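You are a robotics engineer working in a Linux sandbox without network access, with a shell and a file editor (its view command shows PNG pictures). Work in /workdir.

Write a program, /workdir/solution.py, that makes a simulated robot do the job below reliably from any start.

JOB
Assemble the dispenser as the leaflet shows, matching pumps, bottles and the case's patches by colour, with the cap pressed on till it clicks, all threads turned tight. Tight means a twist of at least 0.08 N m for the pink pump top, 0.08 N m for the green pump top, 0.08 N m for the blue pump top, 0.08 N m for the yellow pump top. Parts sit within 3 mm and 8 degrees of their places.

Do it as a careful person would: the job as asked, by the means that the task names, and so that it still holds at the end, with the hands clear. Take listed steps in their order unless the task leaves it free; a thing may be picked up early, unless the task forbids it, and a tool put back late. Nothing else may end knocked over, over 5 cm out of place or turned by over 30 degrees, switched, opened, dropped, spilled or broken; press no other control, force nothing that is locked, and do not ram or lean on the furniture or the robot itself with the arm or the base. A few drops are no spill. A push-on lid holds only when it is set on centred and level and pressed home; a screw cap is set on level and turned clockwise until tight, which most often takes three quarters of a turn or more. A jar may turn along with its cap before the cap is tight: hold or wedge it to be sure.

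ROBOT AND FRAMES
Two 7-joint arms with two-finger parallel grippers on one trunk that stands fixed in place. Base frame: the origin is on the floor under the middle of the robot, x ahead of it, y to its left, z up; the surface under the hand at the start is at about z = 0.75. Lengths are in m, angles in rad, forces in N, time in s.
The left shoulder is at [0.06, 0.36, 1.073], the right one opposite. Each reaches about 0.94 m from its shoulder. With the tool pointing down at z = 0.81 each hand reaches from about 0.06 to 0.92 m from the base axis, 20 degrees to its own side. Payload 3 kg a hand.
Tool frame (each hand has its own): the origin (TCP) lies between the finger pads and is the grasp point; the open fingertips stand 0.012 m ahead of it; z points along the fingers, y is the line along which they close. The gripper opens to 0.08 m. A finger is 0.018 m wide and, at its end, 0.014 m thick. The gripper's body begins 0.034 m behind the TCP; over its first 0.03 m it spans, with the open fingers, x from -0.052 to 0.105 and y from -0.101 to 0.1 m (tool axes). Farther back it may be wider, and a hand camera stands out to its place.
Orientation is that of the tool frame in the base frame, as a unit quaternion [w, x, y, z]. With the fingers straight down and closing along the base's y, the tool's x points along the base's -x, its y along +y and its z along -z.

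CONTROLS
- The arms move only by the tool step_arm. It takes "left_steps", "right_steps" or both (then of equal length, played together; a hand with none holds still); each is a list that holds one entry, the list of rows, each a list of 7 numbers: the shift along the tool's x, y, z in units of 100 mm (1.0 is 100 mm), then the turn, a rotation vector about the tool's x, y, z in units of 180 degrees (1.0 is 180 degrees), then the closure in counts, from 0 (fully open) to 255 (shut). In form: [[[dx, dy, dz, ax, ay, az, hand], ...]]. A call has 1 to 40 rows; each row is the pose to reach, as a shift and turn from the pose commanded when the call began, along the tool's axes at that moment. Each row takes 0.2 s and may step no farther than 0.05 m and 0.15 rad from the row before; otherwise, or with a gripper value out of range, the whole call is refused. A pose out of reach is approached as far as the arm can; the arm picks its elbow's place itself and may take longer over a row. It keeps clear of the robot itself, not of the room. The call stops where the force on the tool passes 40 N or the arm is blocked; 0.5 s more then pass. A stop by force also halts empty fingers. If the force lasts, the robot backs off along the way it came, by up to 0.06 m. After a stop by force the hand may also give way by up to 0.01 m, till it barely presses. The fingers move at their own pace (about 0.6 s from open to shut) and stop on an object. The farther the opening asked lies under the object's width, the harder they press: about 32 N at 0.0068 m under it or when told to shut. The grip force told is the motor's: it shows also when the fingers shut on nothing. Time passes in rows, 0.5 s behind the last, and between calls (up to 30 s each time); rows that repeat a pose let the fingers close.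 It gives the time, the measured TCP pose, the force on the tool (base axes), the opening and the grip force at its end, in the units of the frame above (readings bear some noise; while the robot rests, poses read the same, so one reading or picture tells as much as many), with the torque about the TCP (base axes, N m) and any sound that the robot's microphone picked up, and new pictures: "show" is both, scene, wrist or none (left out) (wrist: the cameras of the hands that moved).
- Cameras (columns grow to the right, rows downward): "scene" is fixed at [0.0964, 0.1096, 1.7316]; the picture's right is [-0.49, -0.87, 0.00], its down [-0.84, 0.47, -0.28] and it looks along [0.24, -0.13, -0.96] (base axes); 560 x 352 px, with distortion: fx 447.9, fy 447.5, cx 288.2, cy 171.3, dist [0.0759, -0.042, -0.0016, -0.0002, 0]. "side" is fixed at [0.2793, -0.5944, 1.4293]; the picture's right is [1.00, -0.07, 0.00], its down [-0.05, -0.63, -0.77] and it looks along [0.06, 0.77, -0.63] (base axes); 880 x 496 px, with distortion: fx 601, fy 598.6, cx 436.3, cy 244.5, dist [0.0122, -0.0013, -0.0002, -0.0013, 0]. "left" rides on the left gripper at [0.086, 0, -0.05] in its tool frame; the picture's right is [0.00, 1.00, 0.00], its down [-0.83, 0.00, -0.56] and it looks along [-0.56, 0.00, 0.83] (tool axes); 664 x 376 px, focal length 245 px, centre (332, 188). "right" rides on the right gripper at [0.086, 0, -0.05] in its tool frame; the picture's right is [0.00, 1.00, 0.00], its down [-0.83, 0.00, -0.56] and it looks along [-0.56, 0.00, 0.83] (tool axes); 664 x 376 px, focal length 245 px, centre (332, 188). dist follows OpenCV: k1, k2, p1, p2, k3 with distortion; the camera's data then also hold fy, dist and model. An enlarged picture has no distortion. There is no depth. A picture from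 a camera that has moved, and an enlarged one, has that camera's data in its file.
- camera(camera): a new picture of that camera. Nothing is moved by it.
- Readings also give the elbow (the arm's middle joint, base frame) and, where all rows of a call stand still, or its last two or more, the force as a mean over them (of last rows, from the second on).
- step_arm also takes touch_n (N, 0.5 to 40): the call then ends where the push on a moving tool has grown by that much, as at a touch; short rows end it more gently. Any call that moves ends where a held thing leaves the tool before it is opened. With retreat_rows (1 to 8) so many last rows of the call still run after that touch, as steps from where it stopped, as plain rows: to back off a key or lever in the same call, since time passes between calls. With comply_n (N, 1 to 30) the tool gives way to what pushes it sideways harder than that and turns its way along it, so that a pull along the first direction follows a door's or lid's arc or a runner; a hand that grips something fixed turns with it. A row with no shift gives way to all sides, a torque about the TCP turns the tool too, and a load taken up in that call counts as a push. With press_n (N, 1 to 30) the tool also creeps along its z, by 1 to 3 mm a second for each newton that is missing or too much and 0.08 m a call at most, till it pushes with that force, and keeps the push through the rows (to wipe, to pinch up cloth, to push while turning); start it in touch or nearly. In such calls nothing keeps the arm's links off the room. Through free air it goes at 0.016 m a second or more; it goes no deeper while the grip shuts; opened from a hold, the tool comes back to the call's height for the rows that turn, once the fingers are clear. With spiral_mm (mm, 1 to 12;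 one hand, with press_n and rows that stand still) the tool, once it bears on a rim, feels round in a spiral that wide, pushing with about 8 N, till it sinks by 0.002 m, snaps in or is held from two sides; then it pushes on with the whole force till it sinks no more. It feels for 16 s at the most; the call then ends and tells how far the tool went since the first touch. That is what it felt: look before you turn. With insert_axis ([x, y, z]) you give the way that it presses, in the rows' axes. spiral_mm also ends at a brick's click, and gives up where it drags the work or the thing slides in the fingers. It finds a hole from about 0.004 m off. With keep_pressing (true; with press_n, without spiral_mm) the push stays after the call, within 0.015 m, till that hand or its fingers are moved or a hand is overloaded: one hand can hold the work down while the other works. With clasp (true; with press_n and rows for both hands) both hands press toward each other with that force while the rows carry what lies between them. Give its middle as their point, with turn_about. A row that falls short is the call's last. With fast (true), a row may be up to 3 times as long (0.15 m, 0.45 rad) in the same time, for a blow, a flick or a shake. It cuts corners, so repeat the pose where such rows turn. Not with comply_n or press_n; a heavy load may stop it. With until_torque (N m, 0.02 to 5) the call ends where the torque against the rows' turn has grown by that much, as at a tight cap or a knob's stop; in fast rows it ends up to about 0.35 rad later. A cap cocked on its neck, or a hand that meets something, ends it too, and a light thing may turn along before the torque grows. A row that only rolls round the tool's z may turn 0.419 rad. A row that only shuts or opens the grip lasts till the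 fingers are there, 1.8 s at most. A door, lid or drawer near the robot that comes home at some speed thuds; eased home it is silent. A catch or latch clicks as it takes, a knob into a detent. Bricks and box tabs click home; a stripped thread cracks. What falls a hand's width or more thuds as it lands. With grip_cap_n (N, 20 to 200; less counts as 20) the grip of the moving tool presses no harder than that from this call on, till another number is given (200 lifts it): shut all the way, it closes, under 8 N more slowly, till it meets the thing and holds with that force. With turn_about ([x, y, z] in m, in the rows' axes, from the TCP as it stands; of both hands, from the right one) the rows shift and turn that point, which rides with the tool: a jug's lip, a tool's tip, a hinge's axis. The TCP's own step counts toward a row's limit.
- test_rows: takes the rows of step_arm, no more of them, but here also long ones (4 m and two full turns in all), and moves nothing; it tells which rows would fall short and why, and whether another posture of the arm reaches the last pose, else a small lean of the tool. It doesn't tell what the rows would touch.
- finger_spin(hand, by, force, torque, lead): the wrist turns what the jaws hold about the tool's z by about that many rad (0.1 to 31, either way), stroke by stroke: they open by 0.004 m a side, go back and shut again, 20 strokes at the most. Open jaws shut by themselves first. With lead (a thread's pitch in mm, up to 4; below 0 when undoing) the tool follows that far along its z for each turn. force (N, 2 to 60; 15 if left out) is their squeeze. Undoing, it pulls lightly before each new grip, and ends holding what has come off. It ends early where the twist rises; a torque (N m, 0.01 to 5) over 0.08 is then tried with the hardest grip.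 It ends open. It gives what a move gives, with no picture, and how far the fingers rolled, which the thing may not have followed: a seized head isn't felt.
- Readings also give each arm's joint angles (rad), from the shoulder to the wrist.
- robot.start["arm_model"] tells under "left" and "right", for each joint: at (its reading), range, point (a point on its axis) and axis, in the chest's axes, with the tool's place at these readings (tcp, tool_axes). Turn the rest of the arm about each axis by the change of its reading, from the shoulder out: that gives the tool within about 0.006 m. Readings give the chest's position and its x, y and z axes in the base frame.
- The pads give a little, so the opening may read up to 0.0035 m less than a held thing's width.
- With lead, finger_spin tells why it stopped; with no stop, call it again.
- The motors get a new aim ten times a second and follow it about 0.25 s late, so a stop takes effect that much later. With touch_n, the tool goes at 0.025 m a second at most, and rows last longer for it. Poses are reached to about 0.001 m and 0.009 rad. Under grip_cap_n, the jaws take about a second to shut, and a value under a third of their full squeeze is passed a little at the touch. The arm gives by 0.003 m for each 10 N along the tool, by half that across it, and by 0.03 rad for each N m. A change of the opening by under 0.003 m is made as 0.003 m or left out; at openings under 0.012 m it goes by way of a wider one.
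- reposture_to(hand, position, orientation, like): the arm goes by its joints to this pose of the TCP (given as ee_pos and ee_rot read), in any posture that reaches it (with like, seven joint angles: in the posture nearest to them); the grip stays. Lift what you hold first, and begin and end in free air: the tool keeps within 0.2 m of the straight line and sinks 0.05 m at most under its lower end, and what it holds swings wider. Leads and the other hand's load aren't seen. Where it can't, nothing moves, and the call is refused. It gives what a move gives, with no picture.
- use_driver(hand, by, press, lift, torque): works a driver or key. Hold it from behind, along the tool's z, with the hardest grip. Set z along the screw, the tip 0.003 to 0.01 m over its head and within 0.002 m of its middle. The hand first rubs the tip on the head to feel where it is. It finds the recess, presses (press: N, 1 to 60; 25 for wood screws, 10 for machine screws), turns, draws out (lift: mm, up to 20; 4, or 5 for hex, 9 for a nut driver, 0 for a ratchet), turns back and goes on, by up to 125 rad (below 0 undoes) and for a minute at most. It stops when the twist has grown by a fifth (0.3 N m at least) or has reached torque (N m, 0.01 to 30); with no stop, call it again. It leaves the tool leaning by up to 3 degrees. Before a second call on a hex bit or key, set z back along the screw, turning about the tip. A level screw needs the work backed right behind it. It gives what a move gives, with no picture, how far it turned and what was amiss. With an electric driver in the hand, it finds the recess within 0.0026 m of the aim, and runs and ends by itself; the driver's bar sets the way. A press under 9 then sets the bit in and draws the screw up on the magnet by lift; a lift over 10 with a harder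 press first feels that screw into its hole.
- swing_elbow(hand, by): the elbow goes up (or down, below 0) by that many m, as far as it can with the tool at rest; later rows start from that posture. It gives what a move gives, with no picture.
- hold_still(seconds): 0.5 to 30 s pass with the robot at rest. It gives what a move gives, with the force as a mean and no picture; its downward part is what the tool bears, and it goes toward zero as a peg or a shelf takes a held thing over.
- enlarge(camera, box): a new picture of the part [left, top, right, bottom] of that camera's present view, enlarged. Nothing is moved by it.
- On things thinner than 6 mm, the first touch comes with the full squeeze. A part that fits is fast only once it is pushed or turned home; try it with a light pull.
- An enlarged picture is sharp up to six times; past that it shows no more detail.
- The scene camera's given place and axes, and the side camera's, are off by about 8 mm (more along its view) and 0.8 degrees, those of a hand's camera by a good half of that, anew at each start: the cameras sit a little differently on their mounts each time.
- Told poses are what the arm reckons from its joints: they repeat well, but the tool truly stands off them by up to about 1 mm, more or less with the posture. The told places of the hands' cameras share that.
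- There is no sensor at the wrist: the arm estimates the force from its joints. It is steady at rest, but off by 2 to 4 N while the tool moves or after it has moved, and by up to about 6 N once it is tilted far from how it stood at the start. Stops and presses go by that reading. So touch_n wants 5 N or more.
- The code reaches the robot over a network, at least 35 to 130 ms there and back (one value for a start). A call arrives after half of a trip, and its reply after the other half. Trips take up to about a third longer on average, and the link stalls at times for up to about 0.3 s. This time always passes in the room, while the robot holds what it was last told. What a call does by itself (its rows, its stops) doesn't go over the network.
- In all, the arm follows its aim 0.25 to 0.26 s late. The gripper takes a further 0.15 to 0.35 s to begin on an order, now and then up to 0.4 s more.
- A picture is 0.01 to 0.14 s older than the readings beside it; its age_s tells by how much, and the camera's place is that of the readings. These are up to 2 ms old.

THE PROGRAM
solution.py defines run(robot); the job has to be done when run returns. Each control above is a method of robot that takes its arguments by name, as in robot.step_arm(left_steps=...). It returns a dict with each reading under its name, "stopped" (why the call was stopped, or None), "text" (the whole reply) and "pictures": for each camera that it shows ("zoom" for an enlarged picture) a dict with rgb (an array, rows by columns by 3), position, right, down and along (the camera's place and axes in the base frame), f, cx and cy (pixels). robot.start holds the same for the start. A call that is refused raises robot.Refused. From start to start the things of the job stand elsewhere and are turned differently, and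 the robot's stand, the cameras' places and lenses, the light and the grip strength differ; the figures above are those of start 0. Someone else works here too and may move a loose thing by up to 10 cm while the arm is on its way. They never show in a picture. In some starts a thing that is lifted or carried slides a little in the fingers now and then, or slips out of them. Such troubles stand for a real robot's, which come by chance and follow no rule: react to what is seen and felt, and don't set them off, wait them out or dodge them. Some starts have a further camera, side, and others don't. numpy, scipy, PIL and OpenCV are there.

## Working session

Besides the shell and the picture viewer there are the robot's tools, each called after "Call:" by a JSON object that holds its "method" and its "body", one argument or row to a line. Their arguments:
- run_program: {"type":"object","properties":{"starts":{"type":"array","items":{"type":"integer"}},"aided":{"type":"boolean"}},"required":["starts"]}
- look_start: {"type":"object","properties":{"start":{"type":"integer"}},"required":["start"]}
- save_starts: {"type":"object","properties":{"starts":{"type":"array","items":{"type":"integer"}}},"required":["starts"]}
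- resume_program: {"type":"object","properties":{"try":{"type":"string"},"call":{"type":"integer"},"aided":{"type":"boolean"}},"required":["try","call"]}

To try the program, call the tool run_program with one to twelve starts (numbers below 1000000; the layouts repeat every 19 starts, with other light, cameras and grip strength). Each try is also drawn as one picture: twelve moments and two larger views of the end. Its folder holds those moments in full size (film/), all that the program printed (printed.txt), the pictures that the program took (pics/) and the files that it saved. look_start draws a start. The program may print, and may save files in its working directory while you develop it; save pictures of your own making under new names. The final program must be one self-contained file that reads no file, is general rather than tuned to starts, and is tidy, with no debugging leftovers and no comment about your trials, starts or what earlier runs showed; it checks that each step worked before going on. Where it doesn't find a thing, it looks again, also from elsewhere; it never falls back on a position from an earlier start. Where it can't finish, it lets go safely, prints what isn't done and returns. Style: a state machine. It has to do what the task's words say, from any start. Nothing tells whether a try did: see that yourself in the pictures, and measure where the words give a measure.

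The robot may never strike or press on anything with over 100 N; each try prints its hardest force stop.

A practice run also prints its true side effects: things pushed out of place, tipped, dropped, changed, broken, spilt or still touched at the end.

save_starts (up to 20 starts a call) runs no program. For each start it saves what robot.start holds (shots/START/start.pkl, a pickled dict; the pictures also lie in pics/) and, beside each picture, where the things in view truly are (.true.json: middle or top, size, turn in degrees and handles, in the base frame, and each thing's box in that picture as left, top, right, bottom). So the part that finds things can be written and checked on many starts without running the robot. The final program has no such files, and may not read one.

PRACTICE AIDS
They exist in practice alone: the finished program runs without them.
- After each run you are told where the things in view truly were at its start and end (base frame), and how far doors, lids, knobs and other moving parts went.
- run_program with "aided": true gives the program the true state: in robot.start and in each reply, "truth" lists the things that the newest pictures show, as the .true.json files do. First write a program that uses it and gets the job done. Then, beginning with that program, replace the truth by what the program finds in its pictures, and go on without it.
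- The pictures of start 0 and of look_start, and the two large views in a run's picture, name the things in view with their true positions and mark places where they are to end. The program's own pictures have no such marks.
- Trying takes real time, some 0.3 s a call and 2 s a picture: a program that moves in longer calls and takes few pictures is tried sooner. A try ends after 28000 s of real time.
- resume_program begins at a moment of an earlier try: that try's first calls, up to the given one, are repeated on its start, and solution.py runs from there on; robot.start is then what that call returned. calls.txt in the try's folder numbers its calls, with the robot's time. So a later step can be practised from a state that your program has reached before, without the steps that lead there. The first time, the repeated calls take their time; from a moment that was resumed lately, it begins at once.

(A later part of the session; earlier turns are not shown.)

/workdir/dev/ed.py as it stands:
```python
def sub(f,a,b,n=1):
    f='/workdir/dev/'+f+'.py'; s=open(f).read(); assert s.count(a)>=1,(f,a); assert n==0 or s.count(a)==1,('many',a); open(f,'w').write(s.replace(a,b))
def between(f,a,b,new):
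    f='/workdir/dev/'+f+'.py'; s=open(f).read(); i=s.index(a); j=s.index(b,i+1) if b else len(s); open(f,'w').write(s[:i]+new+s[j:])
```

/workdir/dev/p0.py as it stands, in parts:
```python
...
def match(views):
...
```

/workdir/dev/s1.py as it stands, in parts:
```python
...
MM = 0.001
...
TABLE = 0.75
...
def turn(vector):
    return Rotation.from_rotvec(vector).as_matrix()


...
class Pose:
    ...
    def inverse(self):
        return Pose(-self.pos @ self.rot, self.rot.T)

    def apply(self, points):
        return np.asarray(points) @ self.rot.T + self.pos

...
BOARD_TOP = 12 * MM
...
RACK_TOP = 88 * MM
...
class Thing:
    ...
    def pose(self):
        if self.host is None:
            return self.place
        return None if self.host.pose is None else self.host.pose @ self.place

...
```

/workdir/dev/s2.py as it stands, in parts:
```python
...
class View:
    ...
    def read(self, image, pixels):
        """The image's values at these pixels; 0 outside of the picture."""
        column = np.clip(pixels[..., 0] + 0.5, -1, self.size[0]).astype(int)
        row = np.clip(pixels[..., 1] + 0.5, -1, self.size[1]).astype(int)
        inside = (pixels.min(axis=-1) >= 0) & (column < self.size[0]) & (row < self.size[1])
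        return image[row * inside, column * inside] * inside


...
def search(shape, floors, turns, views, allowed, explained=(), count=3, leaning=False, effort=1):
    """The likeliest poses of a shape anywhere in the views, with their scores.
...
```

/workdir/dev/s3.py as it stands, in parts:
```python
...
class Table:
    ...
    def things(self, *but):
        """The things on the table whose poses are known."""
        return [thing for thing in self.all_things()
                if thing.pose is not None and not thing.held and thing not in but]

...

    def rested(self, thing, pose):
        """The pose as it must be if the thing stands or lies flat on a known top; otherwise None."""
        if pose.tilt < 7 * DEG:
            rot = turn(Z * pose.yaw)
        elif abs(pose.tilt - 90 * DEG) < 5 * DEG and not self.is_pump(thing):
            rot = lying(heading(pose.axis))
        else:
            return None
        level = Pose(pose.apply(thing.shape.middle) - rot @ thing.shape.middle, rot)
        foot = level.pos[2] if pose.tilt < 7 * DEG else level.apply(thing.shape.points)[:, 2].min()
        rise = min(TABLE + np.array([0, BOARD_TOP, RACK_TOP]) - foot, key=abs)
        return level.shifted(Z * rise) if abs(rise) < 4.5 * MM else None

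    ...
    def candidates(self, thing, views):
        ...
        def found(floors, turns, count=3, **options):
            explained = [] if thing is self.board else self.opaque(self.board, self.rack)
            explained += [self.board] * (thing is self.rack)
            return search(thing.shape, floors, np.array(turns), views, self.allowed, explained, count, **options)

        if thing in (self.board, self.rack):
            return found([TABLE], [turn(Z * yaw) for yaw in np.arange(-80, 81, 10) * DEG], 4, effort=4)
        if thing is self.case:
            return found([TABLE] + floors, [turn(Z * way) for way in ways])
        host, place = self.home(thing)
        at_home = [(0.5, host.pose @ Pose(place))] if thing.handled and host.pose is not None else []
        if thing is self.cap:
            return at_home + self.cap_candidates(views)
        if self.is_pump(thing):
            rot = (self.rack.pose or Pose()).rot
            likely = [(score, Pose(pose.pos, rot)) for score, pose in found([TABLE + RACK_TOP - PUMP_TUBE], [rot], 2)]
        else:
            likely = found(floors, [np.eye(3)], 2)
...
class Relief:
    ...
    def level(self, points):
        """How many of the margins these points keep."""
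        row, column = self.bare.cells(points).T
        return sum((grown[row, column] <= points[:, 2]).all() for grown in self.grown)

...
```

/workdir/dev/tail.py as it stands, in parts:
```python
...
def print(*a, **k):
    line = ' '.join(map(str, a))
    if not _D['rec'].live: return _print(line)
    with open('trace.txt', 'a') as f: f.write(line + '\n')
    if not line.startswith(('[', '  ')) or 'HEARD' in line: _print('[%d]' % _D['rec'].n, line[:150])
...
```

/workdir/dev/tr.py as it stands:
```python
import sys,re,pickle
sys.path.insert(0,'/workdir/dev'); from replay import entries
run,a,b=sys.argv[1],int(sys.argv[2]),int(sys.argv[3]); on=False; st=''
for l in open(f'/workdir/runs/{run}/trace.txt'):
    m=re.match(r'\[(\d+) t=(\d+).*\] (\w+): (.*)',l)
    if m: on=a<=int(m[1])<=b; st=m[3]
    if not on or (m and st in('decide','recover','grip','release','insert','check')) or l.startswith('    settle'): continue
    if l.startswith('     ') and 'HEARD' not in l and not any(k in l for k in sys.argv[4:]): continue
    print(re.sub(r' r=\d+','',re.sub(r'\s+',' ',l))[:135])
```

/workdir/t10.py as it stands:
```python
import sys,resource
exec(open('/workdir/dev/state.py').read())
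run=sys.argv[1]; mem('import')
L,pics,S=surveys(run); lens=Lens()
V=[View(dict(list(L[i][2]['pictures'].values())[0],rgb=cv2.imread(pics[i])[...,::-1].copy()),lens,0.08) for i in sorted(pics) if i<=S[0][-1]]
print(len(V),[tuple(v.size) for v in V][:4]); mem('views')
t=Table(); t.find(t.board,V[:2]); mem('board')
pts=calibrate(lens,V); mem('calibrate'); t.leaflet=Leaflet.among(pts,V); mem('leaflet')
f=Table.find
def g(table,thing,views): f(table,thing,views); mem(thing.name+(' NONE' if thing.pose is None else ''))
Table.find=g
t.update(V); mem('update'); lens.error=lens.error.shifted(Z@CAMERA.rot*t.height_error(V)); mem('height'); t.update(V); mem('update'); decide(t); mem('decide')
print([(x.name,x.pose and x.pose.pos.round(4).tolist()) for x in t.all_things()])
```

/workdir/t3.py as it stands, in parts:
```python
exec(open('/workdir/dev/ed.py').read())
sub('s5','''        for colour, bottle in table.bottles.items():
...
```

```bash
cd /workdir; python3 - <<'EOF'
import glob,re,numpy as np,collections
n=0; worst=collections.defaultdict(list)
for f in sorted(glob.glob('runs/02[0-4]_*/trace.txt')+glob.glob('runs/01[789]_*/trace.txt')):
    L=open(f).read().splitlines(); first=True
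    for i,l in enumerate(L):
        if re.match(r'\[\d+.*\] decide',l): break
    else: continue
    n+=1
    for l in L[:i]:
        m=re.match(r'     (\w[\w ]*?) (\[.*ERR \[([^\]]*)\] yaw (\S+)|none)',l)
        if m:
            if m[2]=='none': print(f.split('/')[1],l); continue
            e=np.array(m[3].split(),float); worst[m[1].split()[-1]].append((round(np.linalg.norm(e),1),f.split('/')[1],m[1],e.tolist(),m[4]))
print(n)
for k,v in worst.items(): print(k,len(v),sorted(v,reverse=True)[:3])
EOF
python3 dev/tr.py 024_start215 225 243; grep -n "measure case" runs/024_start221/trace.txt | head -3; grep "     case" runs/024_start221/trace.txt
```

```text
50
board 50 [(np.float64(2.0), '022_start135', 'board', [-0.3, 2.0, 0.0], '-0'), (np.float64(1.8), '019_start40', 'board', [0.9, 1.6, 0.0], '-0'), (np.float64(1.7), '019_start35', 'board', [-0.0, -1.7, 0.0], '0')]
rack 50 [(np.float64(4.4), '017_start50', 'rack', [-0.7, -4.3, 0.0], '0'), (np.float64(3.7), '017_start44', 'rack', [3.5, -1.1, 0.0], '1'), (np.float64(3.6), '019_start35', 'rack', [-0.8, -3.5, 0.0], '-0')]
case 50 [(np.float64(13.5), '024_start221', 'case', [-3.9, 4.9, 12.0], '-1'), (np.float64(2.3), '019_start35', 'case', [-1.1, -2.0, 0.0], '0'), (np.float64(2.3), '017_start50', 'case', [-0.1, -2.3, 0.0], '-0')]
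bottle 200 [(np.float64(2.8), '022_start139', 'yellow bottle', [-2.2, -1.6, 0.5], '-1'), (np.float64(2.7), '019_start35', 'pink bottle', [-0.5, -2.6, 0.5], '-1'), (np.float64(2.6), '022_start135', 'green bottle', [-0.2, 2.5, -0.6], '-18')]
pump 200 [(np.float64(3.4), '024_start221', 'blue pump', [1.0, -1.5, 2.9], '0'), (np.float64(3.4), '019_start40', 'green pump', [3.2, 0.9, 0.5], '0'), (np.float64(3.3), '017_start44', 'yellow pump', [3.3, 0.2, 0.5], '1')]
cap 50 [(np.float64(1.9), '019_start35', 'cap', [-0.4, -1.8, 0.5], '-0'), (np.float64(1.8), '018_start27', 'cap', [0.7, -1.6, 0.5], '-0'), (np.float64(1.8), '017_start50', 'cap', [-0.7, -1.6, -0.3], '-0')]
 load q 0.4 0.75 in hand [10.7 -0.2 13.5] [0.7149 0.2565 0.9261] y-88 t0.1 ERR [-0.1 -1.5 -1.4] yaw 0 tilt 2 
 measure green bottle q 0.78 moved [-0.5 2. -1. ] [0.7129 0.2598 0.7593] y-82 t2.3 ERR [-1.5 -2.2 -2.3] yaw 4 tilt 0 
 feel False left [-0.4 -0.1 -1. ] [1.8, -0.9, -0.3] 
 load q 0.22 0.72 in hand [10.7 -0.2 13.5] [0.7099 0.2577 0.8706] y-84 t0.2 ERR [-0.1 -1.3 -0.9] yaw -0 tilt 2 
 measure green bottle q 0.84 moved [-1.1 -0.2 0.7] [0.7118 0.2597 0.7599] y-80 t3.1 ERR [-2.9 -2.9 -2.7] yaw 6 tilt 0 
 feel True left [0.5 1. 5.7] [3.0, 0.1, 1.7] 
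 measure green pump q 0.49 moved [ 2.1 1.2 -3.8] [0.7107 0.2579 0.838 ] y-82 t0.0 ERR [-2.3 -3.1 -6.5] yaw 1 tilt 0 
Setback (move the green pump): the green pump is not where it was put 
[243 t=511] survey: move the green pump 
61:    measure case q 0.65 moved [ 0.  -3.4  0. ] [0.5411 0.0795 0.762 ] y-0 t0.0 ERR [-3.9  1.5 12. ] yaw -0 tilt 0
65:    measure case q 0.45 moved [ 0.9 -0.7  0. ] [0.542  0.0789 0.762 ] y0 t0.0 ERR [-3.   0.9 12. ] yaw 0 tilt 0
70:    measure case q 0.68 moved [-1.   1.1  0. ] [0.541 0.08  0.762] y0 t0.0 ERR [-4.  1. 12.] yaw 0 tilt 0
     case [0.5411 0.0829 0.762 ] y-1 t0.0 ERR [-3.9  4.9 12. ] yaw -1 tilt 0
```

```bash
cd /workdir; export OMP_NUM_THREADS=1 OPENBLAS_NUM_THREADS=1; cat > e.py <<'EOF'
exec(open('/workdir/dev/ed.py').read())
sub('s3','''    def rested(self, thing, pose):''','''    def tops_under(self, point):
        """The heights of the table and of the wooden parts that are under this point, or nearly."""
        tops = [TABLE]
        for host in {self.board, self.rack}.intersection(self.things()):
            local = host.pose.inverse().apply(point)
            for points in (solid.points for solid in host.shape.solids if solid.material == "wood"):
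                if np.linalg.norm((local - np.clip(local, points.min(axis=0), points.max(axis=0)))[:2]) < 8 * MM:
                    tops.append(TABLE + points[:, 2].max())
        return np.array(tops)

    def rested(self, thing, pose):''')
sub('s3','rise = min(TABLE + np.array([0, BOARD_TOP, RACK_TOP]) - foot, key=abs)','rise = min(self.tops_under(level.apply(thing.shape.middle)) - foot, key=abs)')
sub('s3','''            return found([TABLE] + floors, [turn(Z * way) for way in ways])
''','''            turns = [turn(Z * way) for way in ways]
            return found([TABLE], turns) + found([TABLE + BOARD_TOP], turns, 1)
''')
EOF
python3 e.py; (python3 t10.py 024_start220 > o2.txt 2>&1 &); python3 t10.py 024_start221 | tail -3; sleep 5; tail -3 o2.txt
```

```text
   move the yellow pump grip grasp [ 0.  0. 14.] yaw 19 lean 0 -> yaw -159 lean 0 yellow bottle 0.019 0.1s
decide                 cpu 79 rss 213 peak 297 MB
[('board', [0.4804, 0.2596, 0.75]), ('rack', [0.4889, -0.101, 0.75]), ('case', [0.5451, 0.0774, 0.75]), ('yellow bottle', [0.5228, 0.2818, 0.762]), ('blue bottle', [0.5113, 0.1747, 0.762]), ('pink bottle', [0.5172, 0.2283, 0.762]), ('green bottle', [0.5822, 0.3693, 0.7614]), ('yellow pump', [0.4839, -0.1266, 0.838]), ('blue pump', [0.5038, -0.0202, 0.838]), ('pink pump', [0.4936, -0.0734, 0.838]), ('green pump', [0.4737, -0.1797, 0.838]), ('cap', [0.4299, 0.3636, 0.7577])]
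green pump             cpu 70 rss 213 peak 244 MB
cap                    cpu 84 rss 214 peak 301 MB
update                 cpu 84 rss 221 peak 301 MB
```

```bash
cd /workdir; python3 - <<'EOF'
import glob,re,numpy as np,collections
cnt=collections.Counter(); 
for f in sorted(glob.glob('runs/02[024]_*/trace.txt')):
    L=open(f).read().splitlines(); cur=None; blocks=[]
    for l in L:
        m=re.match(r'\[(\d+).*\] (\w+): (.*)',l)
        if m: cur=[m[1],m[2],m[3],[]]; blocks.append(cur)
        elif cur: cur[3].append(l)
    for b in blocks:
        if b[1]=='insert':
            kind=re.sub('yellow|blue|pink|green','',b[2]); cnt[kind]+=1
            st=[float(re.search(r'left \[([^\]]*)\]',l)[1].split()[2]) for l in b[3] if l.startswith('    feel True')]
            big=[x for x in st if x>13 or ('cap' in kind and x>9)]
            if len(big)>0: print(f.split('/')[1],b[0],b[2],st)
print(cnt)
EOF
```

```text
020_start104 80 move the green bottle [16.5, 4.2]
020_start104 316 move the green bottle to the case [57.7, 57.8, 57.6, 56.5, 56.5, 4.8]
022_start139 315 move the green bottle to the case [57.8, 56.9, 5.1]
024_start219 318 move the cap to the case [13.3, 13.1, 13.1, 13.0, 13.0, 12.8, 13.1, 13.1, 12.6, 12.5, 12.9, 12.8, 4.0]
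024_start221 67 move the yellow bottle to the case [45.7, 45.4, 46.0, 45.8]
024_start221 152 move the blue bottle to the case [47.7]
024_start221 216 move the pink bottle to the case [50.4, 50.3, 50.3, 50.0, 50.1, 49.7, 50.9, 50.8, 51.2, 51.0, 51.1, 50.9]
024_start221 369 move the green bottle to the case [52.1, 51.9, 51.1, 51.0, 51.4, 51.5, 51.2, 51.2, 48.6, 48.5, 48.3, 48.2]
024_start232 313 move the green bottle to the case [58.1, 5.2]
Counter({'move the  bottle to the case': 107, 'move the  pump': 104, 'move the  bottle': 58, 'move the cap to the case': 26, 'move the  bottle aside': 1})
```

```bash
cd /workdir; python3 dev/tr.py 024_start219 305 345 | cut -c1-125 | head -40; echo ...; python3 dev/tr.py 024_start219 346 390 | tail -12 | cut -c1-125; python3 dev/tr.py 020_start104 310 320 | cut -c1-125 | head -24
```

```text
[305 t=635] approach: move the cap to the case 
 grasp [0. 0. 0.054] yaw 8 lean 0 w 0.058 
 measure cap q 0.79 moved [ 1.9 1.3 -2.2] [0.2748 0.074 0.7598] y7 t1.6 ERR [ 1.8 0.2 -1.7] yaw -0 tilt 0 
 measure cap q 0.73 moved [ 0.3 0.2 -0.1] [0.2751 0.0742 0.7597] y7 t1.8 ERR [ 2. 0.4 -1.8] yaw 0 tilt 0 
 feel False left [ 0.3 -0.4 0.2] [0.3, 1.2, -2.6] 
[314 t=651] carry: move the cap to the case 
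 goal [ 0.4027 -0.0401 0.8 ] yaw -21 lean 0 w 0.0575 
 load q 0.9 0.9 in hand [ 1.6 -0.5 54.4] [0.2739 0.0728 0.7795] y7 t0.5 ERR [ 2. 0.1 -3. ] yaw -0 tilt 0 
 load q 0.75 0.72 in hand [-0.6 0.3 53.4] [ 0.4045 -0.0395 0.8717] y-20 t2.0 ERR [ 2.3 -0.2 -1.8] yaw 1 tilt 0 
 measure case q 0.70 moved [ 0.4 -0.3 0. ] [ 0.4031 -0.0404 0.75 ] y-21 t0.0 ERR [0.1 0.6 0. ] yaw -1 tilt 0 
 feel False left [ 0.3 0.2 -0.1] [1.6, 0.3, -2.0] 
 measure case q 0.79 moved [0.7 0.3 0. ] [ 0.4038 -0.0401 0.75 ] y-21 t0.0 ERR [0.8 0.9 0. ] yaw -1 tilt 0 
 feel True left [-0.1 -0.3 13.3] [1.3, 2.2, -1.4] 
 feel True left [ 0.4 -0.3 13.1] [0.5, 1.7, -2.7] 
 load q 0.73 0.43 in hand [-0.4 0.1 53.3] [ 0.4028 -0.0399 0.8699] y-20 t0.4 ERR [ 3. -0.7 -1.6] yaw 1 tilt 2 
 measure case q 0.74 moved [-0.6 0.4 0. ] [ 0.4032 -0.0397 0.75 ] y-21 t0.0 ERR [0.2 0.3 0. ] yaw -0 tilt 0 
 feel False left [ 0.5 -0.2 0.5] [1.2, 1.3, -2.0] 
 measure case q 0.78 moved [0.2 0.1 0. ] [ 0.4034 -0.0396 0.75 ] y-21 t0.0 ERR [0.4 0.4 0. ] yaw -0 tilt 0 
 feel True left [-0. 0.4 13.1] [1.2, 1.3, -2.8] 
 feel True left [ 0.7 0.3 13. ] [1.6, 1.7, -3.3] 
 load q 0.7 0.45 in hand [-0.4 0.1 53.4] [ 0.4021 -0.0401 0.8692] y-21 t0.6 ERR [ 2.4 -0.3 -2.3] yaw 1 tilt 2 
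 measure case q 0.76 moved [-1. -0.7 0. ] [ 0.4024 -0.0403 0.75 ] y-22 t0.0 ERR [0.4 0.7 0. ] yaw -1 tilt 0 
 feel False left [0.8 0.4 0.4] [0.2, 1.8, -1.9] 
 measure case q 0.79 moved [0.2 0.5 0. ] [ 0.4026 -0.0398 0.75 ] y-22 t0.0 ERR [0.6 1.2 0. ] yaw 0 tilt 0 
 feel True left [ 0.8 -0.6 13. ] [1.1, 2.2, -2.6] 
 feel True left [ 0.3 -0.1 12.8] [1.0, 1.8, -1.8] 
 load q 0.71 0.45 in hand [-0.5 0.2 53.4] [ 0.4041 -0.0405 0.8691] y-22 t0.8 ERR [ 2.4 -0.9 -1.4] yaw 0 tilt 2 
 measure case q 0.75 moved [ 0.2 -0.8 0. ] [ 0.4028 -0.0406 0.75 ] y-21 t0.0 ERR [-0.2 0.4 0. ] yaw -0 tilt 0 
 feel False left [-0.4 0.3 -0.3] [1.2, 1.3, -2.3] 
 measure case q 1.07 moved [-0.4 0.6 0. ] [ 0.4024 -0.04 0.75 ] y-22 t0.0 ERR [0.4 1. 0. ] yaw 0 tilt 0 
 feel True left [ 0.3 -0.5 13.1] [0.1, 1.4, -1.0] 
 feel True left [ 0.4 -0.7 13.1] [-0.1, 1.6, 0.8] 
 load q 0.71 0.47 in hand [-0.5 0.2 53.4] [ 0.4012 -0.0391 0.8696] y-22 t0.1 ERR [ 2.2 -0.2 -1.9] yaw 0 tilt 2 
 measure case q 0.74 moved [-2.6 0.1 0. ] [ 0.3998 -0.0399 0.75 ] y-23 t0.0 ERR [-0.2 0.1 0. ] yaw -1 tilt 0 
 feel False left [-0.1 1.1 -0.1] [2.5, 1.1, -2.6] 
 measure case q 1.07 moved [-0.2 0.4 0. ] [ 0.3996 -0.0395 0.75 ] y-23 t0.0 ERR [0.6 0.5 0. ] yaw 0 tilt 0 
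 feel True left [ 0.5 -0.2 12.6] [1.4, 2.4, -2.0] 
 feel True left [ 0.2 -0.2 12.5] [2.1, 1.3, -2.0] 
 load q 0.73 0.44 in hand [-0.5 0.3 53.4] [ 0.3994 -0.0381 0.8699] y-23 t0.2 ERR [ 2.6 -1.1 -1.6] yaw 1 tilt 2 
 measure case q 0.78 moved [-0.9 -0.6 0. ] [ 0.3987 -0.0401 0.75 ] y-24 t0.0 ERR [-0.3 -0.1 0. ] yaw 0 tilt 0 
...
[383 t=755] press: move the cap to the case 
 HEARD snap call 384 
 feel True left [-0.5 0.2 15. ] [1.0, 0.2, -0.8] 
 measure cap q 0.77 moved [-0.3 -0.2 -1.6] [ 0.3972 -0.0408 0.7984] y-25 t0.8 ERR [ 0.6 -0.2 -2.1] yaw 0 tilt 0 
[387 t=762] finish: move the cap to the case 
The dispenser is assembled. 
END calls 388 t=764 
[312 t=597] carry: move the green bottle to the case 
 goal [ 0.4059 -0.0269 0.752 ] yaw -116 lean 0 w 0.0188 
 load q 0.86 0.87 in hand [ 6.9 -0. 92.3] [0.4347 0.2493 0.7879] y88 t0.7 ERR [ 1.1 -1.1 0.4] yaw 1 tilt 0 
 load q 0.82 0.82 in hand [ 6.1 0.1 92.5] [ 0.4072 -0.0275 0.8706] y19 t0.4 ERR [ 0.2 -1.2 0.1] yaw 0 tilt 1 
 measure case q 0.82 moved [1.4 1.3 0. ] [ 0.415 -0.0094 0.75 ] y20 t0.0 ERR [2. 0.6 0. ] yaw -0 tilt 0 
 feel False left [-0.2 0.4 -0.4] [-0.3, -1.7, -0.5] 
 load q 0.24 0.64 in hand [ 5.5 0. 92.5] [ 0.4069 -0.0252 0.8137] y20 t0.3 ERR [ 0. -1.1 0.2] yaw 1 tilt 0 
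 measure case q 0.91 moved [-0.1 0.5 0. ] [ 0.415 -0.0089 0.75 ] y20 t0.0 ERR [2. 1.1 0. ] yaw -0 tilt 0 
 feel True left [ 0.2 0.2 57.7] [-1.0, -0.2, -0.2] 
 feel True left [ 0.5 -0.3 57.8] [-0.2, 0.0, 1.9] 
 load q 0.81 0.81 in hand [ 7. -0.4 92.5] [ 0.4057 -0.023 0.8694] y19 t0.7 ERR [-0.3 -0.5 -0.1] yaw 0 tilt 1 
 measure case q 0.84 moved [-0.9 0.7 0. ] [ 0.414 -0.0082 0.75 ] y19 t0.0 ERR [1. 0.8 0. ] yaw 0 tilt 0 
 feel False left [-0.3 -0.2 -0. ] [0.7, -0.1, 0.5] 
 load q 0.29 0.5 in hand [ 5.6 -0.4 92.5] [ 0.4052 -0.0254 0.8138] y19 t0.6 ERR [ 0.4 -2. 0.3] yaw 1 tilt 0 
 measure case q 0.91 moved [0.2 0.6 0. ] [ 0.4142 -0.0076 0.75 ] y19 t0.0 ERR [1.2 1.4 0. ] yaw -0 tilt 0 
 feel True left [ 0.6 -0.1 57.6] [0.8, 0.1, 1.7] 
 feel True left [ 0.4 -0.6 56.5] [1.4, 1.7, 1.2] 
 load q 0.81 0.82 in hand [ 8.1 -0.6 92.4] [ 0.4062 -0.021 0.8709] y19 t1.4 ERR [ 0.2 -1. -0.6] yaw 1 tilt 1 
 measure case q 0.81 moved [2.2 2.6 0. ] [ 0.4164 -0.005 0.75 ] y18 t0.0 ERR [1.4 0. 0. ] yaw 0 tilt 0 
 feel False left [ 0.1 -0.1 -0. ] [-0.2, -2.5, -0.2] 
 load q 0.25 0.49 in hand [ 6. -0.5 92.5] [ 0.4073 -0.0234 0.8141] y18 t1.4 ERR [-0.2 -1.5 -0.4] yaw 0 tilt 0 
 measure case q 0.89 moved [0.1 0.7 0. ] [ 0.4165 -0.0043 0.75 ] y18 t0.0 ERR [1.5 0.7 0. ] yaw 0 tilt 0 
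 feel True left [ 0.1 -0.3 56.5] [0.6, -1.6, -1.8] 
 feel True left [-0.2 -0.6 4.8] [0.4, 0.6, 1.6] 
```

```bash
cd /workdir; ls; ls dev; cat dev/build.sh; wc -l dev/s*.py
```

```text
cal009.pkl
dev
e.py
m.py
m0.npy
o1.txt
o2.txt
pics
runs
shots
solution.py
start0
t1.py
t10.py
t2.py
t3.py
t4.py
t5.py
t6.py
t7.py
t8.py
t9.py
v.png
v1.png
v2.png
v3.png
build.sh
collect.py
e1.py
e10.py
e2.py
e3.py
e4.py
e5.py
e6.py
e7.py
e8.py
e9.py
ed.py
final_v1.py
fitlib.py
geo.py
ld.py
mk.sh
moves.py
p0.py
plan.py
pv.py
replay.py
s1.py
s2.py
s3.py
s4.py
s5.py
state.py
stats.py
tail.py
tr.py
truth.py
vz.py
xlib.py
#!/bin/bash
cd /workdir
if [ "$1" = final ]; then cat dev/s[1-5].py > solution.py; else cat dev/s[1-5].py dev/tail.py > solution.py; fi
python3 -c "import ast;ast.parse(open('solution.py').read())" && wc -l solution.py
   363 dev/s1.py
   389 dev/s2.py
   355 dev/s3.py
   377 dev/s4.py
   615 dev/s5.py
    63 dev/state.py
    23 dev/stats.py
  2185 total
```

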